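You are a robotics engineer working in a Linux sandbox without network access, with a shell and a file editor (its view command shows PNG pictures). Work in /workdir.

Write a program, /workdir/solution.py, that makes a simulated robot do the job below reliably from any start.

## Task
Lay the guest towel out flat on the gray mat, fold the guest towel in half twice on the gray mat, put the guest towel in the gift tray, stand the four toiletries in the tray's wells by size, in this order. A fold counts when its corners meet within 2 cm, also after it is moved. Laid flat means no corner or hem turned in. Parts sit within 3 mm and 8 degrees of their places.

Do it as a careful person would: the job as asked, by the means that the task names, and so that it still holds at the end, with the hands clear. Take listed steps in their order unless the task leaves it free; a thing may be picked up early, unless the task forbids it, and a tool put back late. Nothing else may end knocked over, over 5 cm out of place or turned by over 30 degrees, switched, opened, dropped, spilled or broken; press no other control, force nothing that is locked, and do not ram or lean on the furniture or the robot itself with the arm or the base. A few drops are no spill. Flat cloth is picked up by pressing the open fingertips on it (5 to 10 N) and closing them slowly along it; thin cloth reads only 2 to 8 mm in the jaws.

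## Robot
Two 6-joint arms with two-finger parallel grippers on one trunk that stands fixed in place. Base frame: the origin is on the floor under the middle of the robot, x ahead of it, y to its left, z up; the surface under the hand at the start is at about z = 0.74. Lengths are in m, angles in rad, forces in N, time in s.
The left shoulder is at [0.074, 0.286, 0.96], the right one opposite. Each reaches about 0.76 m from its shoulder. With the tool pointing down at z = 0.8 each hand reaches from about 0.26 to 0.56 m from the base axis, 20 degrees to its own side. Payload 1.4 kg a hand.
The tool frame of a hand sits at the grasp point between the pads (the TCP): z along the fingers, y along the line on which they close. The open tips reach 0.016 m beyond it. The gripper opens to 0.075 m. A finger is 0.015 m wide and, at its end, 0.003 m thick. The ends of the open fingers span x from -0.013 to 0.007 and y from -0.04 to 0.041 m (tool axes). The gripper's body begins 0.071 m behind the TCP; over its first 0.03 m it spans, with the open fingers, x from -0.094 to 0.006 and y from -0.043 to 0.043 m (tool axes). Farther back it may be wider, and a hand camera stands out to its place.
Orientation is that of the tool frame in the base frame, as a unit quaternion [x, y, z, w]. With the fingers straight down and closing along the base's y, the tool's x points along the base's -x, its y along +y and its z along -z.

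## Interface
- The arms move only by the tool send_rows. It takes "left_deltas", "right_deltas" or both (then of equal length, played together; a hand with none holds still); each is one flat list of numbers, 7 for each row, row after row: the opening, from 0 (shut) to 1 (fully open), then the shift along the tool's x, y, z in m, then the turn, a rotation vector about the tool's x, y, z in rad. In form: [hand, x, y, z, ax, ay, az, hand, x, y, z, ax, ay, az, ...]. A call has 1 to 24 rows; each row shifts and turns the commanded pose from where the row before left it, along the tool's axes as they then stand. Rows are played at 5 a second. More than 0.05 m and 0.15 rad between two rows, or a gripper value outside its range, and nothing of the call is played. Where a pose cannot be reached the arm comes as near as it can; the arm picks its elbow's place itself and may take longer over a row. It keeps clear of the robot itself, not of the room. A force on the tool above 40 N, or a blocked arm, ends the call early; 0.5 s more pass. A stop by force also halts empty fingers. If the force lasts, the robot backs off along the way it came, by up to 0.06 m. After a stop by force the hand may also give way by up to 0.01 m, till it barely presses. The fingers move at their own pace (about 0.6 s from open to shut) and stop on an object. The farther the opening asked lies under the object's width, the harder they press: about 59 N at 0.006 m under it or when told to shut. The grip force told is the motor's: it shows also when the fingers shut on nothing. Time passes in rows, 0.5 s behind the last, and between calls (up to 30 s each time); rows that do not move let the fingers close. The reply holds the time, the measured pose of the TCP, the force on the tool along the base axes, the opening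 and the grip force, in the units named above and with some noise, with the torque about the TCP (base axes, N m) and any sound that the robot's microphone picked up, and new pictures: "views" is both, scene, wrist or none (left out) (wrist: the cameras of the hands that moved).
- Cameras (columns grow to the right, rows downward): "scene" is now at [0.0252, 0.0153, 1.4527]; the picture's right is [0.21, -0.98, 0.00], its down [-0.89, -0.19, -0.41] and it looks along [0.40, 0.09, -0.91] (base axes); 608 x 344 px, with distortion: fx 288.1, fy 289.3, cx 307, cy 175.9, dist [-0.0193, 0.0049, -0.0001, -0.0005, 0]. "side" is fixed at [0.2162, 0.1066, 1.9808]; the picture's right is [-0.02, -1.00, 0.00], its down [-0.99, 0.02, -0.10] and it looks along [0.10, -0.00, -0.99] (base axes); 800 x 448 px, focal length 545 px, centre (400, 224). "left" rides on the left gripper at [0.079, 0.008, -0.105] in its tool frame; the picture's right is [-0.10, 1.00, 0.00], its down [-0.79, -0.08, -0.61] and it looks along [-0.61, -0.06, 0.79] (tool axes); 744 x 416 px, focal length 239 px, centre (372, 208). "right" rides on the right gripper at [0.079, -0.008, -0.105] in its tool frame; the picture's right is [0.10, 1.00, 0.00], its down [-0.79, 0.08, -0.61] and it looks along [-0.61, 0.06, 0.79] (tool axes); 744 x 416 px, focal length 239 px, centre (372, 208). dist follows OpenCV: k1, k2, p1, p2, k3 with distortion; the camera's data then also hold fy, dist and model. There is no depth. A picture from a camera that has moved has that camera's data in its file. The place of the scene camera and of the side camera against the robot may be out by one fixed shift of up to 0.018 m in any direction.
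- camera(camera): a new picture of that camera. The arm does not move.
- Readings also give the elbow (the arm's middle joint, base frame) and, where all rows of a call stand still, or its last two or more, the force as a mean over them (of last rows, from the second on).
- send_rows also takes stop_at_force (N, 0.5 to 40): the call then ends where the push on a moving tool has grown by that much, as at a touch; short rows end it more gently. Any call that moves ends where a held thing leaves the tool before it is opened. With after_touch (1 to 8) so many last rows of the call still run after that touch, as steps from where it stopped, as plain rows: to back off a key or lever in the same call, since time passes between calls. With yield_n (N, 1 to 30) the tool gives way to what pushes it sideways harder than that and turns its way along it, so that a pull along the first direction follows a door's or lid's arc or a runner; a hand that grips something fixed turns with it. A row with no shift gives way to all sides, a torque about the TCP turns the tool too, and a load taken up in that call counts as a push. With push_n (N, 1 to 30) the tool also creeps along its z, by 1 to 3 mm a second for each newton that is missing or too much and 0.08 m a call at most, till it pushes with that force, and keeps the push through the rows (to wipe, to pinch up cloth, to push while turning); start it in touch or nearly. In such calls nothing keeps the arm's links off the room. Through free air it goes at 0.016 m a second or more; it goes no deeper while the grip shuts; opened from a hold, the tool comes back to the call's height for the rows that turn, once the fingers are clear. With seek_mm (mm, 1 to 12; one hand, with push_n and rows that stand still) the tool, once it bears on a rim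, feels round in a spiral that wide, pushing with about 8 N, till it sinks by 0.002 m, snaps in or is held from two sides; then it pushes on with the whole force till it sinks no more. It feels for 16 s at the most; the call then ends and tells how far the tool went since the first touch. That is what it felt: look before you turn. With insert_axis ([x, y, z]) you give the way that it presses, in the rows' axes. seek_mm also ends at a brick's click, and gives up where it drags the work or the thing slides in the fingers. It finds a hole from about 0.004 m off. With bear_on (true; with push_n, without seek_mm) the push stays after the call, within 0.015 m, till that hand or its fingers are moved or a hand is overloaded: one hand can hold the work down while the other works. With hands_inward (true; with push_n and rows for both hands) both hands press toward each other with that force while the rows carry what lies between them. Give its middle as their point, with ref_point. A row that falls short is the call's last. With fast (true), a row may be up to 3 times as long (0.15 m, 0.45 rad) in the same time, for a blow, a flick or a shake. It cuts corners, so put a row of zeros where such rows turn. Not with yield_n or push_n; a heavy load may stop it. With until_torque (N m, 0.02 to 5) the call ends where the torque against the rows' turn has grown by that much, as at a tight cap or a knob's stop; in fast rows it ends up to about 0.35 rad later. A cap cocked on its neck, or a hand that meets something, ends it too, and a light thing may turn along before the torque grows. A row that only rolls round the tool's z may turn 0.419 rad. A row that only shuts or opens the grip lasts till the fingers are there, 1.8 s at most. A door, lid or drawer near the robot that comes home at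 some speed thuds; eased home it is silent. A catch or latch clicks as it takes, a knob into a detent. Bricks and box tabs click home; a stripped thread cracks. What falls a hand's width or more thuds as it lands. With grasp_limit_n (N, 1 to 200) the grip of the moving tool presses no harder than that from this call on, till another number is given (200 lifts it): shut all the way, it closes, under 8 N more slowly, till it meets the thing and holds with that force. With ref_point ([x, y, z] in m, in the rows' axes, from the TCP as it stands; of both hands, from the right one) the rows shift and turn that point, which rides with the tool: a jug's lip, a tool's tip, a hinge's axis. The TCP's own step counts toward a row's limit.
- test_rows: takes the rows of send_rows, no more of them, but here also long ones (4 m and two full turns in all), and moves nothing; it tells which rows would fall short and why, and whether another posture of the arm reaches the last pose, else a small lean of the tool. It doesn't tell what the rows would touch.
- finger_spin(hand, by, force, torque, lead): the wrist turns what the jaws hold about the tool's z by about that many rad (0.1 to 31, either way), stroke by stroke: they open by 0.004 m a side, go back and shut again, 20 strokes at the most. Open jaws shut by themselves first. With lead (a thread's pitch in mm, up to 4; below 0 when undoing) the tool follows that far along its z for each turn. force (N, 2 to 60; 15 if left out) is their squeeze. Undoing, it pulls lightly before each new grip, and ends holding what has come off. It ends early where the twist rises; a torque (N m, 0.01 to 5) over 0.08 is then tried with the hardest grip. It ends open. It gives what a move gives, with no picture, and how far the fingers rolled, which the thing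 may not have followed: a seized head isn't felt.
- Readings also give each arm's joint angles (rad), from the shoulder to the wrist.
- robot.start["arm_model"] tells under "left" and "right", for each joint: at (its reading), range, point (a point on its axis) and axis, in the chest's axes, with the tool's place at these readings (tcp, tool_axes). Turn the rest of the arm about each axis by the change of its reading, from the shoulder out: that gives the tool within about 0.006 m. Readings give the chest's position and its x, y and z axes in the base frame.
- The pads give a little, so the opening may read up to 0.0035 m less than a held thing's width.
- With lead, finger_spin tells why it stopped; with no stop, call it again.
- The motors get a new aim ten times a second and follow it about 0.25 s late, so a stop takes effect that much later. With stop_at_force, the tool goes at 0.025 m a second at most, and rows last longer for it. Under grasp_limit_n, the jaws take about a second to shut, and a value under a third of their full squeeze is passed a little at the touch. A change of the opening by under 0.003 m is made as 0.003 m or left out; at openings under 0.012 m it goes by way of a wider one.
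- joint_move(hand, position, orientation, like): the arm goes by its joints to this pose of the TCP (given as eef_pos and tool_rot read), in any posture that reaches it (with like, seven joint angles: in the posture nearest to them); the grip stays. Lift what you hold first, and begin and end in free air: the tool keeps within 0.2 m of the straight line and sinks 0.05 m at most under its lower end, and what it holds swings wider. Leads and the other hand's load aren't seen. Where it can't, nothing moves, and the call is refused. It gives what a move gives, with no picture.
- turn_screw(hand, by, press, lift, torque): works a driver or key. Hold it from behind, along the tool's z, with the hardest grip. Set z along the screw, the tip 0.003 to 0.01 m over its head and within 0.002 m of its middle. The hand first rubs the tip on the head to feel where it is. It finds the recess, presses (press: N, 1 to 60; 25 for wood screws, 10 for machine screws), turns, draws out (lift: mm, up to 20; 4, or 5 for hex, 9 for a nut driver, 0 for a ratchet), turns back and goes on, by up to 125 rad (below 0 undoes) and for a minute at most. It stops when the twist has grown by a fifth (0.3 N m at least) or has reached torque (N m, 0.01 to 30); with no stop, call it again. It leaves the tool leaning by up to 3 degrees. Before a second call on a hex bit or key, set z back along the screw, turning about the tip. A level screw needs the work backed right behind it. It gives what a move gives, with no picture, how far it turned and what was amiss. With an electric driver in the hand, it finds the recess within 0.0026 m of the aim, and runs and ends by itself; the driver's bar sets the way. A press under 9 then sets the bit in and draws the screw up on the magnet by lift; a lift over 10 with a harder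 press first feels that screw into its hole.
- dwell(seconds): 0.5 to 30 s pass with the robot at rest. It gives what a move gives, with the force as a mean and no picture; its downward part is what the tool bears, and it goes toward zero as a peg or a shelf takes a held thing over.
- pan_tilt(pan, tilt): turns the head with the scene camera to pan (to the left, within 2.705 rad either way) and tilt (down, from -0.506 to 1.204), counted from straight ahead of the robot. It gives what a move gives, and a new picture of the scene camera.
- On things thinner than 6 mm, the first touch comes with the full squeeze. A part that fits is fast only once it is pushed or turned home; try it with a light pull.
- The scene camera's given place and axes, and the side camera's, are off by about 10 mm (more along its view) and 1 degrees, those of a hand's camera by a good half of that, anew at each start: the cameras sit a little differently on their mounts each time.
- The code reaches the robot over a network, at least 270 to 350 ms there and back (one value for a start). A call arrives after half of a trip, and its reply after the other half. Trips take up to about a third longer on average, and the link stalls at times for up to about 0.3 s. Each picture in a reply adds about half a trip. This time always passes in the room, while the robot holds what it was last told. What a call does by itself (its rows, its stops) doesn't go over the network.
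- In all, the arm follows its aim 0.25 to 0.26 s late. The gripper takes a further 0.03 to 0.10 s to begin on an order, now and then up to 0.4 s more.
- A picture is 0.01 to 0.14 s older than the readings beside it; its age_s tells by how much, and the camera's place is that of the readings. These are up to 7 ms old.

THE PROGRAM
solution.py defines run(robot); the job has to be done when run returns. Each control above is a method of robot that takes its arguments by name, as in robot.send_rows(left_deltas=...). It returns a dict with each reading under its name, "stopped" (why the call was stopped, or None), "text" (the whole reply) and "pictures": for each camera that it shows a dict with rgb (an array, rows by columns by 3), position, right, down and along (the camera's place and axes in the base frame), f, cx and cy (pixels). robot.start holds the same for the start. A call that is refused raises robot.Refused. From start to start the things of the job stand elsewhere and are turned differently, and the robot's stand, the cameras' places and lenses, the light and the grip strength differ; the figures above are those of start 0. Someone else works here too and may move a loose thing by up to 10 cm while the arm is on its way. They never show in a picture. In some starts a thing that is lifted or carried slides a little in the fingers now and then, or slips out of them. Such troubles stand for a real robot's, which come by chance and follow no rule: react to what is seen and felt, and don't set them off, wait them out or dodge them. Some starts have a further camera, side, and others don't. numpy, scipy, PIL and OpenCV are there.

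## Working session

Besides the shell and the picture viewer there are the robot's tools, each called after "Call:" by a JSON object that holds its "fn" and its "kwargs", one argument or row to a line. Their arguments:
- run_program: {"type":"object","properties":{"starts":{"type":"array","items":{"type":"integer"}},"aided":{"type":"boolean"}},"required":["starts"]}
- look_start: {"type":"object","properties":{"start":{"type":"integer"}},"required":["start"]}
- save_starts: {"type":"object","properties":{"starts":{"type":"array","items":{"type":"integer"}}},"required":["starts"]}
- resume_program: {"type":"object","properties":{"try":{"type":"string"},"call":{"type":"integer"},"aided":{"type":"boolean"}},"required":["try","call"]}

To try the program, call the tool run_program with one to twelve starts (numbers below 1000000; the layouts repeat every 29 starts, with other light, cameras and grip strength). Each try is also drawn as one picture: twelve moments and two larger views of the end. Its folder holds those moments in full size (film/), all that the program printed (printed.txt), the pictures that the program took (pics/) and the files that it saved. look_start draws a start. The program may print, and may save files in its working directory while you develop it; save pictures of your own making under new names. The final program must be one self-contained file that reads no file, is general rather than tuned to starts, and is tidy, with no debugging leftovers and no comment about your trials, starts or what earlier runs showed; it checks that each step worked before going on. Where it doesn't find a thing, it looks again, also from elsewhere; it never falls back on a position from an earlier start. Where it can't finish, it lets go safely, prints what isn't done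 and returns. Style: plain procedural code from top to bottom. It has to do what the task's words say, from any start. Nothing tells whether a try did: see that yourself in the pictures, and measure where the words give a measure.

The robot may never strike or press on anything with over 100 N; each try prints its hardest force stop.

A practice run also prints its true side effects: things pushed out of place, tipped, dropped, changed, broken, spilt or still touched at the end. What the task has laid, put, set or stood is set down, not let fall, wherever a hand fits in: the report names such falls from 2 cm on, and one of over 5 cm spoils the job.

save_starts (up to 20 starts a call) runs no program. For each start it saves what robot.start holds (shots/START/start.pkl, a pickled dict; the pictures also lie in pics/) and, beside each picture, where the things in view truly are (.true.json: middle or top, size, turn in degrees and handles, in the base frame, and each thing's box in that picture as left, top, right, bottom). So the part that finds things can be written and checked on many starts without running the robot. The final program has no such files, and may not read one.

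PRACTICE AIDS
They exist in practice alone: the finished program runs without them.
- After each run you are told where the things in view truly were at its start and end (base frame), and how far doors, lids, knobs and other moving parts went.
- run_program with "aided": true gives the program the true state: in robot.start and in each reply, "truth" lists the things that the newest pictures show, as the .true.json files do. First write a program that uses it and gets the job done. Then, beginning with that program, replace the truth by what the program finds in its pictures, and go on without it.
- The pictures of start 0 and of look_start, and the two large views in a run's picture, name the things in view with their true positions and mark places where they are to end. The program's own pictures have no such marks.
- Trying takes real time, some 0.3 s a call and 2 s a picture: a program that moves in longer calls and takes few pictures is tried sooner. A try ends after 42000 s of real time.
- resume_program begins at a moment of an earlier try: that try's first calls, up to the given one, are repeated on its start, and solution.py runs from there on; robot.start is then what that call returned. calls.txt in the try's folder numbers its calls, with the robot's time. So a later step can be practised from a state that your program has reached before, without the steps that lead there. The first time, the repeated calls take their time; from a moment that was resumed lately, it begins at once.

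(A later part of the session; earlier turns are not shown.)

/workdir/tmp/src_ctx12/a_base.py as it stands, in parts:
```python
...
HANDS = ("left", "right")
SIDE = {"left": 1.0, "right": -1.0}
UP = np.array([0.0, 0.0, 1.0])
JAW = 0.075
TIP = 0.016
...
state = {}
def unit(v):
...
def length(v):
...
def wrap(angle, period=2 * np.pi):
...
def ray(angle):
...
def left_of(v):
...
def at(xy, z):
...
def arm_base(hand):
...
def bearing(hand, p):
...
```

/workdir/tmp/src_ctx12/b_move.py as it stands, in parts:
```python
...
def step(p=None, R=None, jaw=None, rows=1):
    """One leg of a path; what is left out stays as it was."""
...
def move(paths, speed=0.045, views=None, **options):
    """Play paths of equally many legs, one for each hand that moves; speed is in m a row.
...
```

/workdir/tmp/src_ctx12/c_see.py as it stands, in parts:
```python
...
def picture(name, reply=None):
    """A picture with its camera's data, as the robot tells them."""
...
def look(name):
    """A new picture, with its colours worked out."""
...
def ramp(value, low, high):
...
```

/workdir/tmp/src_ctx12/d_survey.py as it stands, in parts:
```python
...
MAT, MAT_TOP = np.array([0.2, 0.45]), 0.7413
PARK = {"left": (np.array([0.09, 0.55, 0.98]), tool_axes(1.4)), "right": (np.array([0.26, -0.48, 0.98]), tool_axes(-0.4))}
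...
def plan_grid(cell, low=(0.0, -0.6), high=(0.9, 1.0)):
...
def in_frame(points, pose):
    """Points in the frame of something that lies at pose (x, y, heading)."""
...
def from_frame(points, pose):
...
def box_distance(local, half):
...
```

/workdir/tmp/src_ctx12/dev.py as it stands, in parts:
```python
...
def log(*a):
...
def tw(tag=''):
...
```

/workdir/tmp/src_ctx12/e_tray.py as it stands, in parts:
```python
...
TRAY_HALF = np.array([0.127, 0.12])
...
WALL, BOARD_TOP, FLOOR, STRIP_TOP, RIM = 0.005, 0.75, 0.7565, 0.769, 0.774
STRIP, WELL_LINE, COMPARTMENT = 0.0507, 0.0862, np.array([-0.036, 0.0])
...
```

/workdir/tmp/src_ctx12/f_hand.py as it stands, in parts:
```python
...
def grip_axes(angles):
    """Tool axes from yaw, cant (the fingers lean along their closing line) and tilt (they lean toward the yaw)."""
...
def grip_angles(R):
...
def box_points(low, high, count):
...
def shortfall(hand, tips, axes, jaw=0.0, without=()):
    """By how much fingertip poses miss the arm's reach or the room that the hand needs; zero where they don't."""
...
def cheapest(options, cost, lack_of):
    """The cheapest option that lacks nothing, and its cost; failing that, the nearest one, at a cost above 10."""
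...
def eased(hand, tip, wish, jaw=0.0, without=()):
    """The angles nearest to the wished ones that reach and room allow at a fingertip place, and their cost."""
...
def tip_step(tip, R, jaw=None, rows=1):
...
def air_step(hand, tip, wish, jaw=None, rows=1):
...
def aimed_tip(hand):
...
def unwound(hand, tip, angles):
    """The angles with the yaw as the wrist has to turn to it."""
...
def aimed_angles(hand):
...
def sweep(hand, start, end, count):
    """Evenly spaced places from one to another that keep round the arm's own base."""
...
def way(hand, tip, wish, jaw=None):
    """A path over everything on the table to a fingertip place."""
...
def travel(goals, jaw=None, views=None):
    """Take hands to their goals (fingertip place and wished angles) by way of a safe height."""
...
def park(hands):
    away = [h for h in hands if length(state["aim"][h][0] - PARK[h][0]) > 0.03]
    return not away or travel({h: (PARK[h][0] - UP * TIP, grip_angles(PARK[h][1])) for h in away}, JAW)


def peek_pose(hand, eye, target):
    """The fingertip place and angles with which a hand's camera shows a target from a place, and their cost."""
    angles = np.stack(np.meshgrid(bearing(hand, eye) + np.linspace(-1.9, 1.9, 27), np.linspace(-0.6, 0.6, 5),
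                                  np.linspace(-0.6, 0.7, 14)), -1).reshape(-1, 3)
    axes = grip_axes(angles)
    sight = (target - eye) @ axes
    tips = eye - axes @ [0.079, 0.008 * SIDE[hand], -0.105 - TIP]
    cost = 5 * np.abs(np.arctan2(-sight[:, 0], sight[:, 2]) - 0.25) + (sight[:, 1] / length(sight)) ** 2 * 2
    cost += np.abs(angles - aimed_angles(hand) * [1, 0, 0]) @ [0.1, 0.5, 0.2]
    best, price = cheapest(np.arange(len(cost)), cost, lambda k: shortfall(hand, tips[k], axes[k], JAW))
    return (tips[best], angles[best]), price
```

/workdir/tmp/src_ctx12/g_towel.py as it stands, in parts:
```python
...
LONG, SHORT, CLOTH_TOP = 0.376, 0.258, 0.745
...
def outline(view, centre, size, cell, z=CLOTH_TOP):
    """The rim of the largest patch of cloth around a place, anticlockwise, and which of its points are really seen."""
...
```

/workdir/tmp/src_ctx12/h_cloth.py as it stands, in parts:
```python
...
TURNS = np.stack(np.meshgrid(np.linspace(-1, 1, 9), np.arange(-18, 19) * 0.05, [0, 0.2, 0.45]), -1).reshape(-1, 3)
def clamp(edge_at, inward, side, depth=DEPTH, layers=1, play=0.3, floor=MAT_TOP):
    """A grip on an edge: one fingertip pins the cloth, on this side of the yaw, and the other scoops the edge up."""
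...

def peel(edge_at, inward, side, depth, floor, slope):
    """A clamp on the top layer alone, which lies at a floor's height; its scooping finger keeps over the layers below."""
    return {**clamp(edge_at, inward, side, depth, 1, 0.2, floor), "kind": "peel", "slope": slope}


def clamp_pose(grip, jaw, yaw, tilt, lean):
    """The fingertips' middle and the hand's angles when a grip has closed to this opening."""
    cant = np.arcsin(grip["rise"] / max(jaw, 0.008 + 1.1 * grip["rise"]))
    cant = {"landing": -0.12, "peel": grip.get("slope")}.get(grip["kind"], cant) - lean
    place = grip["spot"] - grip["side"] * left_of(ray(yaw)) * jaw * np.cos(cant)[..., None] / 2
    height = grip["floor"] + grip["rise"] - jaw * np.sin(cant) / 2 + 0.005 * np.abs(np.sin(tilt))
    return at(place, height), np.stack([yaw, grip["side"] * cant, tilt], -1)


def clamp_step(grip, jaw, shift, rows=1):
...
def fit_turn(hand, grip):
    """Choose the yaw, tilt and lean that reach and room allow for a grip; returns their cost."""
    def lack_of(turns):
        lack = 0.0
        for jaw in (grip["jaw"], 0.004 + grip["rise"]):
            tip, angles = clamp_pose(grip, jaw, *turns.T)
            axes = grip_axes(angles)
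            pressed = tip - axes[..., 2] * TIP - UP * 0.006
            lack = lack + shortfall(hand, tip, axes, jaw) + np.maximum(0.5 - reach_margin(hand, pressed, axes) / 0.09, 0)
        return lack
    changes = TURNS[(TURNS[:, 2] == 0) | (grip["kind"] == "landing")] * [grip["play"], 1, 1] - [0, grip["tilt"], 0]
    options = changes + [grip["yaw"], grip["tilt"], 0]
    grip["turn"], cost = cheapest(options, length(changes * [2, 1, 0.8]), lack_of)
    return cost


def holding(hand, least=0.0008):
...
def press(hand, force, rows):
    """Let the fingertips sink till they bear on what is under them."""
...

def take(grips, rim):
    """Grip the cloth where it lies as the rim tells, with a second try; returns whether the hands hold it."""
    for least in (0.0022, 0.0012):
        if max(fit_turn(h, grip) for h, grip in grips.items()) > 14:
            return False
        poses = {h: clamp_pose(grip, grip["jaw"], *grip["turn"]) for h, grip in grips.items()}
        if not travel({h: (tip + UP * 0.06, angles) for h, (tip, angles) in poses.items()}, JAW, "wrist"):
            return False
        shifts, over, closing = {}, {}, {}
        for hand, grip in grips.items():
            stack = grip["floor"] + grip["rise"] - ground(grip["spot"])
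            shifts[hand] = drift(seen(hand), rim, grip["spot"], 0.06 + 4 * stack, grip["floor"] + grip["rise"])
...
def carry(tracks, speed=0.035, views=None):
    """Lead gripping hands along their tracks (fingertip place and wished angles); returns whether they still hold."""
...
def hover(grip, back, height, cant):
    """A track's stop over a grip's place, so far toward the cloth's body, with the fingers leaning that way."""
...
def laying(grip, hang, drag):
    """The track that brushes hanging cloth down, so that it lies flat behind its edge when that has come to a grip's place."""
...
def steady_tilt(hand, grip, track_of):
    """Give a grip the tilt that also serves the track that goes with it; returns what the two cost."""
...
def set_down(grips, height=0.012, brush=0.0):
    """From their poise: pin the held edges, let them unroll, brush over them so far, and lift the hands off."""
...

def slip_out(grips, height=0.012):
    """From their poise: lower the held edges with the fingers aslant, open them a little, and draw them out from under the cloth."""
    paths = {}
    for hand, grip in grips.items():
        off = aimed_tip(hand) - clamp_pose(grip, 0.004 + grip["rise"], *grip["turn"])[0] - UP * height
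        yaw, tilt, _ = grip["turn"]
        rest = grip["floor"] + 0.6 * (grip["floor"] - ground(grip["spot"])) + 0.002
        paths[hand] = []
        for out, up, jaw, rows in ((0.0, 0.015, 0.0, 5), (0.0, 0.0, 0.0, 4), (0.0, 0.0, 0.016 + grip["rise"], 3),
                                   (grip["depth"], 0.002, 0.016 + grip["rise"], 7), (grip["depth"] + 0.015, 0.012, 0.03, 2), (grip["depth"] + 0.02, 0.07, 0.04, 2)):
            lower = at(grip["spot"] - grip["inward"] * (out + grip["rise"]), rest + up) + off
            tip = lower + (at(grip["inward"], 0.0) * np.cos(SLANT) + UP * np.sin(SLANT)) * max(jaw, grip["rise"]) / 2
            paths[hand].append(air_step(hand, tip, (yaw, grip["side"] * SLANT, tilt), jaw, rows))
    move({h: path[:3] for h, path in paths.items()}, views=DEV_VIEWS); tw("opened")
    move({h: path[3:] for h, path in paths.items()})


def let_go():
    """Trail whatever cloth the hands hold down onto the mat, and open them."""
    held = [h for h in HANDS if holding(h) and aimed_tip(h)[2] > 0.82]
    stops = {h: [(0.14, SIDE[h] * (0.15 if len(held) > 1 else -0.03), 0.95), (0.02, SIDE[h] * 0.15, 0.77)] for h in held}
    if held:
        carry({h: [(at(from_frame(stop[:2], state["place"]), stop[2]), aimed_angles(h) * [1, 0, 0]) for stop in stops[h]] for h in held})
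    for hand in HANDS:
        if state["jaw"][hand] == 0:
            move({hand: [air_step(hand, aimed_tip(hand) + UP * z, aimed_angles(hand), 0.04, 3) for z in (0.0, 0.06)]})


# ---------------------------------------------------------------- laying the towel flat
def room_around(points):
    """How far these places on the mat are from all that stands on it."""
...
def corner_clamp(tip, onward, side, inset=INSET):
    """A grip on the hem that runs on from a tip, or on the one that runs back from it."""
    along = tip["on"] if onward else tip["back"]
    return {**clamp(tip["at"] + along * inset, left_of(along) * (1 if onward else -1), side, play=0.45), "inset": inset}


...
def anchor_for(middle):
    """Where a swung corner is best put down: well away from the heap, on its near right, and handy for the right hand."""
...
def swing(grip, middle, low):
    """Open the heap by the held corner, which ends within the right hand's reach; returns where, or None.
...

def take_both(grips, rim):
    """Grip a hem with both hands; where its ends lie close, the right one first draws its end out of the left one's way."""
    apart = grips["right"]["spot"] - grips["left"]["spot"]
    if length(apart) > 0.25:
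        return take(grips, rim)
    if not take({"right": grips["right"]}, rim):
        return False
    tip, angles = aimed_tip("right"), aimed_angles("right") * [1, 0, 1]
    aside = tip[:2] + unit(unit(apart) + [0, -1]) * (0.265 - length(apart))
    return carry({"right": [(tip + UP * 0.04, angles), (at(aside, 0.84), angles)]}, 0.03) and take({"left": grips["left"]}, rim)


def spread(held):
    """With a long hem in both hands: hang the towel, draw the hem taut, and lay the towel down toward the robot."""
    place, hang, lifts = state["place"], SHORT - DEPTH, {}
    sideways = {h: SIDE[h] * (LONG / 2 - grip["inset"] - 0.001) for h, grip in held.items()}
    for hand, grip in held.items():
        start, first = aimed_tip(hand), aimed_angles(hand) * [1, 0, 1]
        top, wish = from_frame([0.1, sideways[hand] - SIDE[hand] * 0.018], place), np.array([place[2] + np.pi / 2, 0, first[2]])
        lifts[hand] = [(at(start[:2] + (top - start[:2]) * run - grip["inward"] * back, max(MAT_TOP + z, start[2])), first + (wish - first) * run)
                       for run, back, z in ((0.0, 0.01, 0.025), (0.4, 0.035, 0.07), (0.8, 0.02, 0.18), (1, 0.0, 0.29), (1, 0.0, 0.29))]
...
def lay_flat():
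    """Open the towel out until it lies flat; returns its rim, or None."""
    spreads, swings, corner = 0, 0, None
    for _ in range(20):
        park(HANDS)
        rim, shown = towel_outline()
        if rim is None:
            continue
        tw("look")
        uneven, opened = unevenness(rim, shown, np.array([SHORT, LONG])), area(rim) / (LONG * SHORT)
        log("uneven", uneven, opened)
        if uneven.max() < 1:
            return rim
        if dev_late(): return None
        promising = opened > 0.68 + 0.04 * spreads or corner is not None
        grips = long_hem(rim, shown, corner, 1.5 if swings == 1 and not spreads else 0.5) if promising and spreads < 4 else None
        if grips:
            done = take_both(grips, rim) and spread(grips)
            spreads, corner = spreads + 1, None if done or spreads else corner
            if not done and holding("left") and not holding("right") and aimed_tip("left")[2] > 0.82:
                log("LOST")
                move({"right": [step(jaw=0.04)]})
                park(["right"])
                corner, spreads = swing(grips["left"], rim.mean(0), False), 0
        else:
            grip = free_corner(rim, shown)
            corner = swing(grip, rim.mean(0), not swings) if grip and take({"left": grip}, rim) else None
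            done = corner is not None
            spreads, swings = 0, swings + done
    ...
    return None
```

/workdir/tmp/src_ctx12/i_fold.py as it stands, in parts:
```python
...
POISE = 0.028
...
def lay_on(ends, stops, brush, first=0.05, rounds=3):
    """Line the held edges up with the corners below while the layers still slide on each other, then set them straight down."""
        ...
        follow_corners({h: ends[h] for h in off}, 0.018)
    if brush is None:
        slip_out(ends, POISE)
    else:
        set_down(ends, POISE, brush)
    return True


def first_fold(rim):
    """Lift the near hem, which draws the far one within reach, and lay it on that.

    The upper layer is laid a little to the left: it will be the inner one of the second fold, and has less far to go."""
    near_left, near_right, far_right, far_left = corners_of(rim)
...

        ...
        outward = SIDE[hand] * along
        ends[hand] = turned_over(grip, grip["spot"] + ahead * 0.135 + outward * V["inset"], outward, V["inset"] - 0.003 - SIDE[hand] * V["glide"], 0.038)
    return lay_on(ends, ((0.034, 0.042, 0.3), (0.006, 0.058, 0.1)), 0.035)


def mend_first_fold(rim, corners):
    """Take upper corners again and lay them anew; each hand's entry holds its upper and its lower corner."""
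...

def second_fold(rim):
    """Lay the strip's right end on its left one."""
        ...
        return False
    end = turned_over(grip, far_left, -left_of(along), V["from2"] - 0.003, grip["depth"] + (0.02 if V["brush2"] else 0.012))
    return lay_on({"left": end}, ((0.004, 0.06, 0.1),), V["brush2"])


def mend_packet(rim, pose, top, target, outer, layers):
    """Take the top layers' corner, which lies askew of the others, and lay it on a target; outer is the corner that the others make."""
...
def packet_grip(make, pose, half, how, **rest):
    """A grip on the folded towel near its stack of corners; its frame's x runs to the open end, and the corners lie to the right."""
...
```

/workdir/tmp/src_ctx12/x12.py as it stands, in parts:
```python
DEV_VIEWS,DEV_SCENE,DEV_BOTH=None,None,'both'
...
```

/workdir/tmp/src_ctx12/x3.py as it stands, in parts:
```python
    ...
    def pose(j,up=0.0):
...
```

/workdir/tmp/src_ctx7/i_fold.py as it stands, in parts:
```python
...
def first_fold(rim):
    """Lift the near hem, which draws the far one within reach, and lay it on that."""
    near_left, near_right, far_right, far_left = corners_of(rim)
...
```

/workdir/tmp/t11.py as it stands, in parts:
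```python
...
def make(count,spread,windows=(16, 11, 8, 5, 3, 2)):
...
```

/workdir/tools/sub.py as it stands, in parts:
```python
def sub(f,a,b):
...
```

```bash
cd /workdir; cat src/k_wells.py
```

```text
# ---------------------------------------------------------------- standing the toiletries in their wells

SPINS = np.arange(24) * np.pi / 12
GRIP_FORCE = 40.0
NUDGES = np.array([[0, 0], [1, 0], [-1, 0], [0, 1], [0, -1]]) * 0.002


def note_tray(pose):
    state["tray"] = pose
    state["solids"].update(tray_solids(pose))
    if "towel" in state["solids"]:
        state["solids"]["towel"] = np.append(from_frame(COMPARTMENT, pose), pose[2]), np.array([0.06, 0.09]), 0.0, 0.795


def well(name, tray=None):
    return at(from_frame([WELL_LINE, WELLS[name][0]], state["tray"] if tray is None else tray), FLOOR)


def without_load(view):
    """The picture with the towel and the toiletries blanked out."""
    return without_things({**view, "hidden": view["hidden"] | grown(cloth(view) > 0.5, 2)}, state["things"])


def other_views():
    """Pictures of the table from the head and then from the hands, each taken only when it is asked for."""
    park(HANDS)
    yield look("scene")
    for pan in (-0.3, 0.8):
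        view = seen("scene", state["robot"].pan_tilt(pan=pan, tilt=1.1))
        state["robot"].pan_tilt(pan=0.3, tilt=1.1)
        yield view
    for hand, x, y in (("right", 0.36, -0.28), ("right", 0.33, -0.05), ("left", 0.33, 0.1), ("left", 0.36, 0.45)):
        travel({hand: ([x, y, 0.97], (bearing(hand, [x, y]), 0.0, 0.3))}, JAW, "wrist")
        view = seen(hand)
        park([hand])
        yield view


def shows(view, name, foot, axes):
    """Whether a picture has a toiletry's colour where it would be at this pose."""
    body, cap = thing_pixels(view, name, foot, axes)
    return own_colour(view, name)[grown(body | cap, 2)].sum() > 0.25 * (cap if name == "pot" else body).sum() > 1


def take_stock(stood):
    """Note anew where the tray and the toiletries are; returns those of the stood ones that are still in their wells."""
    known, tray = {}, None
    for view in other_views():
        if tray is None:
            tray = tray_near(without_load(view))
            if tray is not None and (length(tray - state["tray"]) > 0.03 or length(tray[:2] - state["tray"][:2]) > 0.008):
                note_tray(tray)
        for name in [name for name in ("pot", "tube", "balm", "vial") if name not in known]:
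            pose = (well(name), np.eye(3)) if name in stood else state["things"].get(name)
            if pose is None or not shows(view, name, *pose):
                pose = find_thing(without_things(view, known), name, state["mat"][:2], 0.7)
            if pose is not None:
                known[name] = pose
                note_thing(name, *pose)
        if tray is not None and len(known) == len(TOILETRIES):
            break
    state["things"] = known
    log("stock", tray, [(name, off_truth(name, *pose)) for name, pose in known.items()])
    return {name for name in stood if name in known and length(known[name][0][:2] - well(name)[:2]) < 0.02}


def tray_near(view):
    """The tray's pose in a picture: near where it was last seen, else anywhere; None if it doesn't show."""
    pose, counts = fit_tray(view, state["tray"], (6, 4, 3, 2))
    return pose if counts[1] > max(0.5 * counts[0], 40) else find_tray(view)


def grasp_pose(name, foot, axes, spin, lean):
    """The fingertips' middle and the hand's axes for a grasp across a toiletry's upper part."""
    R = axes @ grip_axes(np.stack(np.broadcast_arrays(spin, 0.0, lean), -1))
    return foot + axes[:, 2] * (TOILETRIES[name][4] - TOILETRIES[name][5] + 0.006) + R[..., 2] * 0.006, R


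def best_spin(hand, name, foot, axes, lean, spare):
    """The turn about a toiletry's axis that leaves arm, hand and camera the most room, and a cost that is above 10 if none does."""
    tips, R = grasp_pose(name, foot, axes, SPINS, lean)
    places = tips - R[..., 2] * TIP
    points = hand_points(hand, min(2 * TOILETRIES[name][0] + spare, JAW))
    margin = np.minimum(*(reach_margin(hand, places + UP * z, R) for z in (-0.005, 0.06)))
    room = clearance(places[:, None] + points @ R.transpose(0, 2, 1), [name]).min(1)
    low = foot + UP * 0.013 + unit(at(R[..., 0], 0.0)) * TOILETRIES[name][0]
    sight = low + np.linspace(0.1, 0.6, 8)[:, None, None] * (places + R @ [0.079, 0.0, -0.105] - low)
    cost = ramp(-margin, -0.4, 0) + 1.5 * ramp(-room, -0.012, 0) + 0.8 * ramp(-clearance(sight, [name]).min(0), -0.01, 0)
    cost += 0.1 * np.abs(joint_angles(hand, places, R)[0][:, 5]) + 10 * (margin < 0.08) + 10 * (room < -0.002)
    return SPINS[cost.argmin()], cost.min() + ramp(length(foot[:2] - arm_base(hand)), 0.4, 0.7)


def plan_move(name):
    """The hand and its lean that serve best to take a toiletry to its well, or to a bare place if it lies, and that place."""
    foot, axes = state["things"][name]
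    lying = axes[2, 2] < 0.5
    plans = []
    for hand in HANDS:
        for lean in (-0.9, -0.8, 0.8, 0.9, 1.0, 1.1) if lying else np.arange(-8, 10) * 0.1:
            cost = best_spin(hand, name, foot, axes, lean, 0.018)[1] + abs(lean - 0.1) + 3 * (lying and lean < 0)
            plans += [(cost + best_spin(hand, name, goal, np.eye(3), lean, 0.012)[1] + 2 * length(goal - foot), hand, lean, goal)
                      for goal in (free_spots(name) if lying else [well(name)])]
    plan = min(plans, key=lambda plan: plan[0])
    log("plan", name, plan)
    return plan[1:]


def free_spots(name):
    """Bare, level places near a toiletry, where it can be stood."""
    spots = plan_grid(0.02, (0.24, -0.25), (0.45, 0.45)).reshape(-1, 2)
    level = box_distance(in_frame(spots, state["mat"]), MAT) < -0.03
    for other, (pose, half, rounding, _) in state["solids"].items():
        beside = box_distance(in_frame(spots, pose), half) - rounding
        level &= np.abs(beside) > 0.03 if other == "board" else (beside > 0.045) | (other == name)
    nearest = np.argsort(length(spots[level] - state["things"][name][0][:2]))
    return [at(spot, ground(spot)) for spot in spots[level][nearest[:40:4]]]


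def close_look(hand, name):
    """Find a toiletry anew in the hand's newest picture; returns whether it is there."""
    view = seen(hand)
    others = {"vial", "balm"} & set(state["things"]) - {name}
    found = find_thing(without_things(view, others), name, state["things"][name][0][:2], 0.13)
    guesses = [pose for pose in (found, state["things"][name]) if pose is not None and shows(view, name, *pose)]
    if not guesses:
        return False
    foot, axes, agrees = max((fit_thing(view, name, *pose, np.array([0.005] * 3 + [0.12 if pose[1][2, 2] < 0.5 else 0.01] * 2))
                              for pose in guesses), key=lambda fit: fit[2])
    if agrees < 0.55:
        leaning = fit_thing(view, name, *guesses[0], np.array([0.007] * 3 + [0.22] * 2))
        foot, axes, agrees = leaning if leaning[2] > agrees + 0.2 else (foot, axes, agrees)
    if axes[2, 2] < 0.5 and name == "balm":
        ends = foot + np.array([np.linspace(0.004, 0.016, 9), np.linspace(0.049, 0.061, 9)])[..., None] * axes[:, 2]
        pinkness = np.median(sample(view["red"] - view["yellow"], project(view, ends)), 1)
        if pinkness[0] > pinkness[1]:
            foot, axes = foot + axes[:, 2] * TOILETRIES[name][4], axes * [-1, 1, -1]
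        log("pink", pinkness, axes[:, 2])
    log("close", name, round(state["score"], 2), len(guesses), round(agrees, 2), off_truth(name, foot, axes))
    if agrees > 0.4:
        note_thing(name, foot, axes)
    return agrees > 0.4


def approach(name):
    """Bring an open hand over a toiletry by sight; returns the hand, where it is to go and the pose for the grasp, or None."""
    plan = None
    for _ in range(6):
        before, height = state["things"][name], 0.012 if plan else 0.045
        hand, lean, goal = plan = plan or plan_move(name)
        tip, R = grasp_pose(name, *before, best_spin(hand, name, *before, lean, 0.018)[0], lean)
        park([other for other in HANDS if other != hand])
        there = travel({hand: (tip + UP * (TOILETRIES[name][5] + height), grip_angles(R))}, JAW, "wrist")
        if not there or not close_look(hand, name):
            return None
        foot, axes = state["things"][name]
        moved = length(foot - before[0]) + 0.03 * length(axes[:, 2] - before[1][:, 2])
        if moved > 0.03 or best_spin(hand, name, foot, axes, lean, 0.018)[1] > 10:
            plan = None
        elif height < 0.02 and moved < 0.014:
            return hand, goal, tip_step(*grasp_pose(name, foot, axes, heading(-(axes.T @ R)[:, 0]), lean))[:2]
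    return None


def pick(hand, name, p, R):
    """Grasp a toiletry at a pose; returns its foot and axes in the tool frame, or None."""
    width, over = 2 * TOILETRIES[name][0], measured(hand)[0][2] - p[2]
    correct({hand: (p + UP * over, R)})
    if not move({hand: [step(jaw=min(width + 0.018, JAW)), step(state["aim"][hand][0] - UP * over, rows=5), step(rows=2)]}):
        return None
    settle({hand: (p, R)}, 0.003, 1)
    move({hand: [step(jaw=0.0), step(rows=2)]}, grasp_limit_n=GRIP_FORCE, views="wrist")
    log("gripped", grip_width(hand), state["reply"][hand + "_finger_force"], measured(hand)[0] - p)
    (p, R), (foot, axes) = measured(hand), state["things"][name]
    pitch = np.arctan2(*(R.T @ axes)[::2, 2])
    return (R.T @ (foot - p) * [1, 0, 1], turn([0, pitch, 0]), 0.0) if abs(grip_width(hand) - width) < 0.007 else None


def in_hand(hand, name, held):
    """The held toiletry's foot and axes in the tool frame and their agreement with the hand's newest picture, or None."""
    view = seen(hand)
    p, R = view["tool"]
    fit = fit_thing(view, name, p + R @ held[0], R @ held[1], np.array([0.003, 0.001, 0.003, 0.01, 0.02]))
    if fit[2] < max(0.8 * held[2], 0.4):
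        slid = max((fit_thing(view, name, p + R @ held[0] - UP * drop, R @ held[1], np.array([0.008, 0.001, 0.008, 0.02, 0.2]))
                    for drop in (0.0, 0.022)), key=lambda fit: fit[2])
        log("slid", fit[2], slid[2])
        fit = slid if slid[2] > fit[2] + 0.12 else fit
    foot, axes, agrees = fit
    log("held", name, R.T @ (foot - p), R.T @ axes[:, 2], round(agrees, 2), off_truth(name, foot, axes))
    state["things"][name] = foot, axes
    return (R.T @ (foot - p), R.T @ axes, agrees) if agrees > 0.35 and grip_width(hand) > TOILETRIES[name][0] else None


def standing_pose(hand, held, foot):
    """The tool's pose, near its present one, that stands what it holds upright with its foot at a place."""
    R = measured(hand)[1]
    R = upright(R @ held[1][:, 2]).T @ R
    return foot - R @ held[0], R


def held_lean(held):
    return np.arctan2(-held[1][0, 2], -held[1][2, 2])


def bring(hand, name, held, goal):
    """Lift a held toiletry and carry it, with room under it to slide a little in the fingers, until it hangs over a place."""
    lean = held_lean(held)
    R = grip_axes([best_spin(hand, name, goal, np.eye(3), lean, 0.012)[0], 0.0, lean])
    tip = goal + UP * 0.055 + R @ (UP * TIP - held[0])
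    ring = held[0] + at(ray(SPINS[::2]) * TOILETRIES[name][0], 0.0) @ held[1].T
    points = np.vstack([ring, ring - held[1][:, 2] * 0.036, hand_points(hand, 2 * TOILETRIES[name][0])])
    start, first, last = aimed_tip(hand) + UP * 0.03, aimed_angles(hand), unwound(hand, tip, grip_angles(R))
    count = 4 + int(max(length(tip - start) / 0.025, length(last - first) / 0.15))
    places, angles = sweep(hand, start, tip, count), np.linspace(first, last, count + 1)
    lifts = np.arange(16) * 0.008
    needed = []
    for place, wish in zip(places, angles):
        p, R = air_step(hand, place, wish)[:2]
        around = p + points @ R.T + np.array([[0, 0, 0], [1, 1, 0], [1, -1, 0], [-1, 1, 0], [-1, -1, 0]])[:, None] * 0.004
        free = clearance(around + lifts[:, None, None, None] * UP, [name]).min((1, 2)) > 0.006
        needed.append(lifts[free.argmax() if free.any() else -1])
    places[:, 2] += ndimage.maximum_filter1d(needed, 5)
    log("bring", places[:, 2].max(), count)
    path = [tip_step(start, state["aim"][hand][1], rows=2)] + [air_step(hand, place, wish) for place, wish in zip(places, angles)]
    return move({hand: path + [air_step(hand, tip, last, rows=2), step(rows=3)]}, 0.04, "wrist")


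def well_in_view(hand, name):
    """Where the hand's newest picture shows the bottom of a toiletry's well, or None."""
    view = without_load(seen(hand))

    def sight(x):
        return nudged(view, np.array([x[4], x[5], 0, 0, 0, -x[3]])), tray_edges(x[:3], view["p"])
    for guess in (lambda: state["tray"], lambda: find_tray(view)):
        pose = guess()
        if pose is not None:
            x, counts = fit_outlines([(sight, range(6))], np.append(pose, [0, 0, 0]), [0.015, 0.015, 0.05, 0.005, 0.012, 0.012], (16, 11, 8, 5, 3, 2))
            log("tray", x - np.append(state["tray"], [0, 0, 0]), counts)
            if counts[0, 1] > max(0.6 * counts[0, 0], 30):
                note_tray(x[:3])
                fitted = sight(x)[0]
                return view["p"] + view["R"] @ fitted["R"].T @ (well(name) - fitted["p"])
    return None


def set_upright(hand, name, held, spot=None):
    """Carry the held toiletry to its well, or to a bare spot, line it up by sight and press it down; returns whether it is down."""
    misses, pushes = 0, 0
    if not bring(hand, name, held, well(name) if spot is None else spot):
        return False
    for _ in range(20):
        held = in_hand(hand, name, held)
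        bottom = held and (well_in_view(hand, name) if spot is None else spot)
        if bottom is None or pushes == len(NUDGES):
            return False
        p, R = measured(hand)
        foot, tilt = p + R @ held[0], np.arccos(min((R @ held[1])[2, 2], 1))
        off = foot - bottom - at(from_frame(NUDGES[pushes], np.array([0, 0, heading(R[:, 0])])), STRIP_TOP - FLOOR + 0.006)
        slack = (0.001 if spot is None else 0.004) + 0.0004 * misses
        log("well", off, round(tilt, 2), truth_in_well(name))
        misses += 1
        if length(off[:2]) > 0.025 or tilt > 0.25:
            bring(hand, name, held, bottom)
        elif length(off[:2]) > slack or abs(off[2]) > slack + 0.003 or tilt > 0.035 + 0.004 * misses:
            correct({hand: standing_pose(hand, held, foot - off)}, "wrist", 1.0 if misses < 4 else 0.6)
        else:
            move({hand: [step(rows=12)]}, push_n=6.0, insert_axis=(-state["aim"][hand][1][2]).tolist(), views=DEV_VIEWS)
            p, R = measured(hand)
            log("sunk", p + R @ held[0] - bottom, state["reply"][hand + "_ft_force"], truth_in_well(name))
            if spot is not None or (p + R @ held[0] - bottom)[2] < 0.005:
                return True
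            p = state["aim"][hand][0]
            move({hand: [step(p + UP * 0.022, rows=2), step(p + UP * 0.012, rows=2), step(rows=3)]}, views="wrist")
            misses, pushes = 0, pushes + 1
    return False


def release(hand, name):
    """Open the hand a little, and draw it up."""
    p, jaw = state["aim"][hand][0], min(2 * TOILETRIES[name][0] + 0.014, JAW)
    path = [step(jaw=jaw, rows=3), step(rows=2), step(p + UP * 0.02, rows=2), step(p + UP * 0.06), step(jaw=JAW, rows=3)]
    move({hand: path}, grasp_limit_n=200, views="wrist")


def in_well(hand, name):
    """Whether the hand's newest picture shows a toiletry upright and down in its well."""
    bottom = well_in_view(hand, name)
    if bottom is None:
        return False
    foot, _, agrees = fit_thing(seen(hand), name, bottom + UP * 0.003, np.eye(3), np.array([0.003, 0.003, 0.006, 0.01, 0.01]))
    log("in well", name, foot - bottom, agrees, truth_in_well(name))
    if agrees < 0.45 or length(foot[:2] - bottom[:2]) > 0.006 or foot[2] - bottom[2] > 0.008:
        return False
    note_thing(name, well(name), np.eye(3))
    return True


def stand_in_well(name):
    """One go at taking a toiletry to its well, or at standing it up if it lies; returns whether it is in its well."""
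    plan = approach(name)
    if plan is None:
        return False
    hand, goal, grasp = plan
    if length(state["things"][name][0][:2] - well(name)[:2]) < 0.02 and in_well(hand, name):
        return True
    spot = goal if state["things"][name][1][2, 2] < 0.5 else None
    held = pick(hand, name, *grasp)
    held = held and in_hand(hand, name, held)
    down = held and set_upright(hand, name, held, spot)
    if not down and grip_width(hand) > TOILETRIES[name][0]:
        held = held and in_hand(hand, name, held)
        if held:
            spot = min(free_spots(name), key=lambda spot: best_spin(hand, name, spot, np.eye(3), held_lean(held), 0.012)[1])
        if not held or not set_upright(hand, name, held, spot):
            move({hand: [step(rows=24)]}, push_n=3.0, insert_axis=(-state["aim"][hand][1][2]).tolist())
    release(hand, name)
    if down and spot is None and in_well(hand, name):
        return True
    close_look(hand, name)
    return False


def stand_toiletries():
    """Stand each toiletry in its well, the widest first; returns the names of those that aren't there in the end."""
    goes, stood = dict.fromkeys(TOILETRIES, 0), set()
    while True:
        stood = take_stock(stood)
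        to_do = [name for name in TOILETRIES if name in state["things"] and name not in stood and goes[name] < 6]
        if not to_do:
            return [name for name in TOILETRIES if name not in stood]
        for name in to_do:
            if dev_late(): return to_do
            goes[name] += 1
            if not stand_in_well(name):
                log("AGAIN", name)
                break
            log("DONE", name)
            stood.add(name)
```

```bash
cd /workdir; cat > tmp/ed13.py <<'EOF'
import sys; sys.path.insert(0,'tools')
from sub import sub
f='src/f_hand.py'
sub(f,'''    away = [h for h in hands if length(state["aim"][h][0] - PARK[h][0]) > 0.03]
    return not away or travel({h: (PARK[h][0] - UP * TIP, grip_angles(PARK[h][1])) for h in away}, JAW)
''','''    """Take hands out of the way and of the head's view: together, and where that fails, one after the other."""
    for group in [hands] + [[hand] for hand in hands] * 2:
        away = [h for h in group if length(state["aim"][h][0] - PARK[h][0]) > 0.03]
        if away:
            travel({h: (PARK[h][0] - UP * TIP, grip_angles(PARK[h][1])) for h in away}, JAW)
''')
s=open(f).read(); s=s[:s.index('def peek_pose')]+'''def peek_pose(hand, eye, target):
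    """The fingertip place and angles with which a hand's camera shows a target from a place, and their cost."""
    angles = np.stack(np.meshgrid(bearing(hand, eye) + np.linspace(-1.9, 1.9, 27), np.linspace(-0.9, 0.9, 7),
                                  np.linspace(-0.6, 1.0, 17)), -1).reshape(-1, 3)
    axes = grip_axes(angles)
    sight = (target - eye) @ axes
    tips = eye - axes @ [0.079, 0.008 * SIDE[hand], -0.105 - TIP]
    ahead, aside = np.arctan2(-sight[:, 0], sight[:, 2]), np.abs(sight[:, 1] / length(sight))
    cost = 8 * np.maximum(np.abs(ahead - 0.5) - 0.28, 0) + 2 * aside ** 2 + 8 * ramp(ahead, 0.3, 0.45) * np.maximum(aside - 0.08, 0)
    cost += np.abs(angles - aimed_angles(hand) * [1, 0, 0]) @ [0.1, 0.5, 0.2]
    cost += 20 * (tips[:, 2] - np.abs(axes[:, 2, 1]) * JAW / 2 < target[2] + 0.028)
    best, price = cheapest(np.arange(len(cost)), cost, lambda k: shortfall(hand, tips[k], axes[k], JAW))
    return (tips[best], angles[best]), price
'''
open(f,'w').write(s)
f='src/h_cloth.py'
s=open(f).read(); a=s.index('def peel('); b=s.index('def clamp_pose')
sub(f,'''    cant = np.arcsin(grip["rise"] / max(jaw, 0.008 + 1.1 * grip["rise"]))
''','''    cant = np.arcsin(grip["rise"] / max(jaw, 0.008 + 1.1 * grip["rise"], grip.get("least", 0)))
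''')
sub(f,'''    changes = TURNS[(TURNS[:, 2] == 0) | (grip["kind"] == "landing")] * [grip["play"], 1, 1] - [0, grip["tilt"], 0]
''','''    allowed = ((TURNS[:, 2] == 0) | (grip["kind"] == "landing")) & (np.abs(TURNS[:, 1]) < (0.31 if grip["layers"] > 2 else 1))
    changes = TURNS[allowed] * [grip["play"], 1, 1] - [0, grip["tilt"], 0]
''')
sub(f,'''def take(grips, rim):
    """Grip the cloth where it lies as the rim tells, with a second try; returns whether the hands hold it."""
    for least in (0.0022, 0.0012):
''','''def slide(hand, spot, shift, spin=0.0):
    """Press on the cloth with the open fingertips and push it along the mat, turning it about them."""
    park([other for other in HANDS if other != hand])
    angles = np.array([(bearing(hand, spot) + bearing(hand, spot + shift) - spin) / 2, 0.0, 0.0])
    angles = eased(hand, at(spot, CLOTH_TOP), angles, JAW)[0]
    if travel({hand: (at(spot, 0.8), angles)}, JAW):
        press(hand, 6.5, 20)
        move({hand: [tip_step(aimed_tip(hand) + at(shift, 0.0), grip_axes(angles + [spin, 0, 0])), step(rows=2)]}, 0.012, push_n=6.5)
        move({hand: [step(state["aim"][hand][0] + UP * z, rows=2) for z in (0.02, 0.07)]})


def take(grips, rim):
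    """Grip the cloth where it lies as the rim tells, with a second try; returns whether the hands hold it."""
    park([h for h in HANDS if h not in grips and not holding(h)])
    for least in (0.0022, 0.0012):
''')
sub(f,'''    held = [h for h in HANDS if holding(h) and aimed_tip(h)[2] > 0.82]
    stops = {h: [(0.14, SIDE[h] * (0.15 if len(held) > 1 else -0.03), 0.95), (0.02, SIDE[h] * 0.15, 0.77)] for h in held}
    if held:
        carry({h: [(at(from_frame(stop[:2], state["place"]), stop[2]), aimed_angles(h) * [1, 0, 0]) for stop in stops[h]] for h in held})
    for hand in HANDS:
        if state["jaw"][hand] == 0:
            move({hand: [air_step(hand, aimed_tip(hand) + UP * z, aimed_angles(hand), 0.04, 3) for z in (0.0, 0.06)]})
''','''    held = [h for h in HANDS if holding(h) and aimed_tip(h)[2] > 0.82]
    open_hands([h for h in HANDS if h not in held])
    if held:
        park([h for h in HANDS if h not in held])
        first = {"left": 0.15 if len(held) > 1 else -0.03, "right": -0.15 if len(held) > 1 else -0.08}
        carry({h: [(at(from_frame(stop, state["place"]), z), aimed_angles(h) * [1, 0, 0])
                   for stop, z in (([0.14, first[h]], 0.95), ([0.02, SIDE[h] * 0.15], 0.77))] for h in held})
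        open_hands(held)
''')
sub(f,'''def let_go():
''','''def open_hands(hands):
    for hand in hands:
        if state["jaw"][hand] == 0:
            move({hand: [air_step(hand, aimed_tip(hand) + UP * z, aimed_angles(hand), 0.04, 3) for z in (0.0, 0.06)]})


def let_go():
''')
sub(f,'''    return {**clamp(tip["at"] + along * inset, left_of(along) * (1 if onward else -1), side, play=0.45), "inset": inset}
''','''    grip = clamp(tip["at"] + along * inset, left_of(along) * (1 if onward else -1), side, play=0.45)
    return {**grip, "inset": inset, "corner": tip["at"], "onward": onward}
''')
s=open(f).read(); a=s.index('def take_both'); b=s.index('def spread')
s=s[:a]+'''def take_corner(hand, grips, rim):
    """Grip a corner; where it no longer lies as the rim tells, find it anew in the hand's picture."""
    grip = grips[hand]
    if take({hand: grip}, rim):
        return True
    rim, shown = outline(look(hand), grip["corner"], 0.11, 0.002)
    near = [] if rim is None else [tip for tip in tips(rim, shown) if length(tip["at"] - grip["corner"]) < 0.06]
    if near:
        grips[hand] = corner_clamp(min(near, key=lambda tip: tip["angle"]), grip["onward"], grip["side"], grip["inset"])
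    log("anew", hand, len(near))
    return bool(near) and take({hand: grips[hand]}, rim)


def take_both(grips, rim):
    """Grip a hem with both hands; where its ends lie close, the left one first draws its end out of the right one's way."""
    apart = grips["left"]["spot"] - grips["right"]["spot"]
    if length(apart) > 0.25:
        return take(grips, rim) or all(holding(h) or take_corner(h, grips, rim) for h in HANDS)
    if not take_corner("left", grips, rim):
        return False
    tip, angles = aimed_tip("left"), aimed_angles("left") * [1, 0, 1]
    aside = tip[:2] + unit(unit(apart) + [0, 1]) * (0.27 - length(apart))
    return carry({"left": [(tip + UP * 0.025, angles), (at(aside, 0.79), angles)]}, 0.03) and take_corner("right", grips, rim)


'''+s[b:]
open(f,'w').write(s)
sub(f,'''    spreads, swings, corner = 0, 0, None
    for _ in range(20):
''','''    spreads, swings, corner = 0, 0, None
    for attempt in range(20):
''')
sub(f,'''        promising = opened''','''        middle = rim.mean(0)
        anchor = anchor_for(middle)[:2]
        crowded = max(0.3 - length(anchor - middle), 0) + max(0.055 - room_around(anchor), 0)
        log("crowded", crowded)
        if attempt == 0 and crowded > 0.02:
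            slide("left", middle, ray(state["place"][2] + np.pi / 2) * min(crowded + 0.01, 0.09))
            continue
        promising = opened''')
sub(f,'''                move({"right": [step(jaw=0.04)]})
                park(["right"])
                corner, spreads = swing(grips["left"], rim.mean(0), False), 0''','''                open_hands(["right"])
                park(["right"])
                corner, spreads = swing(grips["left"], middle, False), 0''')
sub(f,'swing(grip, rim.mean(0), not swings)','swing(grip, middle, not swings)')
f='src/i_fold.py'
s=open(f).read()
s=s[:s.index('def mend_first_fold')]+s[s.index('def second_fold'):s.index('def mend_packet')]+'''def packet_grip(make, pose, half, side, **rest):
    """A grip on the folded towel's open end; its frame's x runs to that end, and the corners lie to the right."""
    grip = make(from_frame([half[0], -V["aside"]], pose), -ray(pose[2]), side, V["depth"], 4, play=0.1, **rest)
    return {**grip, "pose": pose, "hang": 2 * half[0] - V["depth"] - 0.01, "least": V["least"]}


def laying_packet(end):
    return laying(end, end["hang"], V["drag"])


def plan_carry(pose, half, goals, floor):
    """The cheapest way to take the folded towel from a pose to one of the goals: its cost, the hand, and the two grips."""
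    plans = []
    for hand in HANDS:
        for side in (1, -1):
            grip = packet_grip(clamp, pose, half, side, floor=ground_under(pose))
            cost = fit_turn(hand, grip) + 3 * abs(grip["turn"][1])
            for goal in goals if cost < 10 else []:
                end = packet_grip(landing, goal, half, side, floor=floor)
                price = steady_tilt(hand, end, laying_packet) + 3 * abs(end["turn"][1] - grip["turn"][1])
                plans.append((cost + price + 0.1 * abs(wrap(end["yaw"] - bearing(hand, end["spot"]))), hand, grip, end))
    return min(plans, key=lambda plan: plan[0], default=(np.inf, None, None, None))


def ground_under(pose):
    return FLOOR if box_distance(in_frame(pose[:2], state["tray"]), TRAY_HALF) < 0 else MAT_TOP


def tray_poses():
    """The two ways in which the folded towel can lie in the tray's compartment, with the spare length at its open end."""
    lies = state["tray"][2] + np.array([0.5, -0.5]) * np.pi
    return [np.append(from_frame(COMPARTMENT, state["tray"]) - ray(lie) * 0.005, lie) for lie in lies]


def handy_pose(pose, half):
    """A pose on the mat to which the folded towel can be carried, and from which it goes best into the tray."""
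    options = []
    for hand in HANDS:
        for side in (1, -1):
            ends = [packet_grip(landing, goal, half, side, floor=FLOOR) for goal in tray_poses()]
            options.append((min(fit_turn(hand, end) + 3 * abs(end["turn"][1]) for end in ends), hand, side))
    _, hand, side = min(options)
    log("tray hands", options)
    options = []
    for turned in np.array([0.5, 0.65, 0.8, 0.95]) * np.pi:
        for spot in plan_grid(0.04, (0.09, -0.14), (0.18, 0.15)).reshape(-1, 2):
            goal = np.append(from_frame(spot, state["place"]), state["place"][2] + turned)
            corners = from_frame(box_points([*-half, 0], [*half, 0], (5, 5, 1))[:, :2], goal)
            if room_around(corners).min() > 0.035 and box_distance(in_frame(corners, state["mat"]), MAT).max() < -0.01:
                grip = packet_grip(clamp, goal, half, side)
                stretch = length(grip["spot"] - arm_base(hand))
                options.append((4 * max(stretch - 0.42, 0.33 - stretch, 0) + 0.1 * abs(wrap(goal[2] - pose[2])), goal, grip))
    found = []
    for cost, goal, grip in sorted(options, key=lambda option: option[0]):
        cost += fit_turn(hand, grip) + 3 * abs(grip["turn"][1])
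        if cost < 10:
            found.append((cost + plan_carry(pose, half, [goal], MAT_TOP)[0], goal))
            if found[-1][0] < 0.7 or sum(cost < 10 for cost, _ in found) > 3:
                break
    log("handy", [(round(float(c), 2), g) for c, g in found])
    return min(found, key=lambda option: option[0], default=(0, pose))[1]


def carry_packet(rim, hand, grip, end):
    """Hang the folded towel up by all its layers at its open end, and lay it down as the end grip tells."""
    log("carry", hand, grip["side"], grip["turn"], end["turn"], end["pose"])
    if not take({hand: grip}, rim):
        return False
    tw("nipped")
    track, hang = laying_packet(end), end["hang"]
    top, wish = track[0]
    passed = np.linspace(grip["spot"] + grip["inward"] * 0.8 * hang, top[:2], 20)
    under = [solid[3] for solid in state["solids"].values() if box_distance(in_frame(passed, solid[0]), solid[1]).min() < 0.13]
    high = max(max(under + [MAT_TOP]) + hang + 0.04, top[2])
    lift = [hover(grip, *stop) for stop in ((0.005, 0.04, 0.6), (0.25 * hang, 0.7 * hang, 0.4), (0.7 * hang, hang + 0.02, 0.2), (0.8 * hang, high - grip["floor"], 0.0))]
    if not carry({hand: lift}, 0.03):
        return False
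    first = aimed_angles(hand)
    places = sweep(hand, aimed_tip(hand), at(top, high), 4)
    if not carry({hand: [(place, first + (unwound(hand, top, wish) - first) * k / 4) for k, place in enumerate(places)]}, 0.04):
        return False
    if not carry({hand: track[:1] * 4}, 0.03, DEV_BOTH):
        return False
    tw("over4")
    if not carry({hand: track}, 0.022):
        return False
    move({hand: [clamp_step(end, 0.0, UP * 0.012, 3)]})
    set_down({hand: end}, 0.012, V["brush3"])
    return True
'''
open(f,'w').write(s)
sub(f,'''    """Lift the near hem, which draws the far one within reach, and lay it on that.

    The upper layer is laid a little to the left: it will be the inner one of the second fold, and has less far to go."""''','''    """Lift the near hem, which draws the far one within reach, and lay it on that."""''')
sub(f,'V["inset"] - 0.003 - SIDE[hand] * V["glide"], 0.038)','V["inset"] - 0.003, V["flap1"])')
sub(f,'''V["from2"] - 0.003, grip["depth"] + (0.02 if V["brush2"] else 0.012))
    return lay_on({"left": end}, ((0.004, 0.06, 0.1),), V["brush2"])''','''V["from2"] - 0.003 - V["across2"], V["flap2"])
    return lay_on({"left": end}, ((0.004, 0.06, 0.1),), 0.04)''')
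sub(f,'''    if brush is None:
        slip_out(ends, POISE)
    else:
        set_down(ends, POISE, brush)
''','''    set_down(ends, POISE, brush)
''')
f='src/h_cloth.py'
s=open(f).read(); s=s[:s.index('def slip_out')]+s[s.index('def open_hands'):]; open(f,'w').write(s)
EOF
cp src/i_fold.py tmp/i_fold_026.py; cp src/h_cloth.py tmp/h_cloth_026.py; python3 tmp/ed13.py; sed -n 42,86p src/e_tray.py | grep -n "def tray_solids" -A12; sed -n 1,34p src/d_survey.py; sed -n 120,147p src/d_survey.py
```

```text
# ---------------------------------------------------------------- the table

MAT, MAT_TOP = np.array([0.2, 0.45]), 0.7413
PARK = {"left": (np.array([0.09, 0.55, 0.98]), tool_axes(1.4)), "right": (np.array([0.26, -0.48, 0.98]), tool_axes(-0.4))}
TOUR = {"left": [(0.40, 0.30, 0.98, 0.0, 0.45), (0.33, 0.10, 0.94, -1.6, 0.0), (0.25, 0.50, 0.92, -0.6, 0.0),
                 (0.38, 0.46, 0.94, 1.8, 0.25)],
        "right": [(0.36, -0.33, 0.98, 0.0, 0.45), (0.33, -0.28, 0.94, 1.4, 0.0), (0.26, 0.04, 0.93, 0.2, 0.2),
                  (0.38, 0.10, 0.94, 2.2, 0.55)]}
ARM_SPREAD = np.array([0.012, 0.012, 0.012, 0.06, 0.05, 0.06, 0.03, 0.004, 0.007, 0.005, 0.01, 0.01, 0.01])
PLAY = np.array([0.005] * 3 + [0.001] * 3)
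HEAD_SPREAD = np.array([0.015] * 3 + [0.015] * 3)


def plan_grid(cell, low=(0.0, -0.6), high=(0.9, 1.0)):
    return np.stack(np.meshgrid(np.arange(low[0], high[0], cell), np.arange(low[1], high[1], cell), indexing="ij"), -1)


def in_frame(points, pose):
    """Points in the frame of something that lies at pose (x, y, heading)."""
    d = np.asarray(points)[..., :2] - pose[:2]
    return np.stack([d @ ray(pose[2]), d @ left_of(ray(pose[2]))], -1)


def from_frame(points, pose):
    points = np.asarray(points, float)
    return pose[:2] + points[..., :1] * ray(pose[2]) + points[..., 1:2] * left_of(ray(pose[2]))


def box_distance(local, half):
    d = np.abs(local) - half
    return length(np.maximum(d, 0)) + np.minimum(d.max(-1), 0)


        if len(np.vstack(tints)) > 20:
            state["cast"][name] = tuple(np.median(np.vstack(tints), 0))
    return True


def survey():
    """Show the mat to all cameras, and learn from its edges how arms and cameras really stand."""
    state["robot"].pan_tilt(pan=0.3, tilt=1.1)
    replies = []
    for stops in zip(*TOUR.values()):
        paths = {h: [step(stop[:3], tool_axes(stop[3], stop[4], bearing(h, stop)), JAW), step()]
                 for h, stop in zip(TOUR, stops)}
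        if not move(paths, speed=0.1, views="wrist"):
            return False
        replies.append(state["reply"])
    move({h: [step(*PARK[h])] for h in HANDS}, speed=0.1)
    scene = look("scene")
    views = [scene]
    for hand in HANDS:
        lightest = np.max([reply["pictures"][hand]["rgb"] for reply in replies], 0)
        error = mount_error({**picture(hand, replies[0]), "rgb": lightest})
        if error is None:
            return False
        state["mount"][hand] = error
        views += [seen(hand, reply) for reply in replies]
    mat = find_mat(scene)
    return mat is not None and calibrate(views, mat)
```

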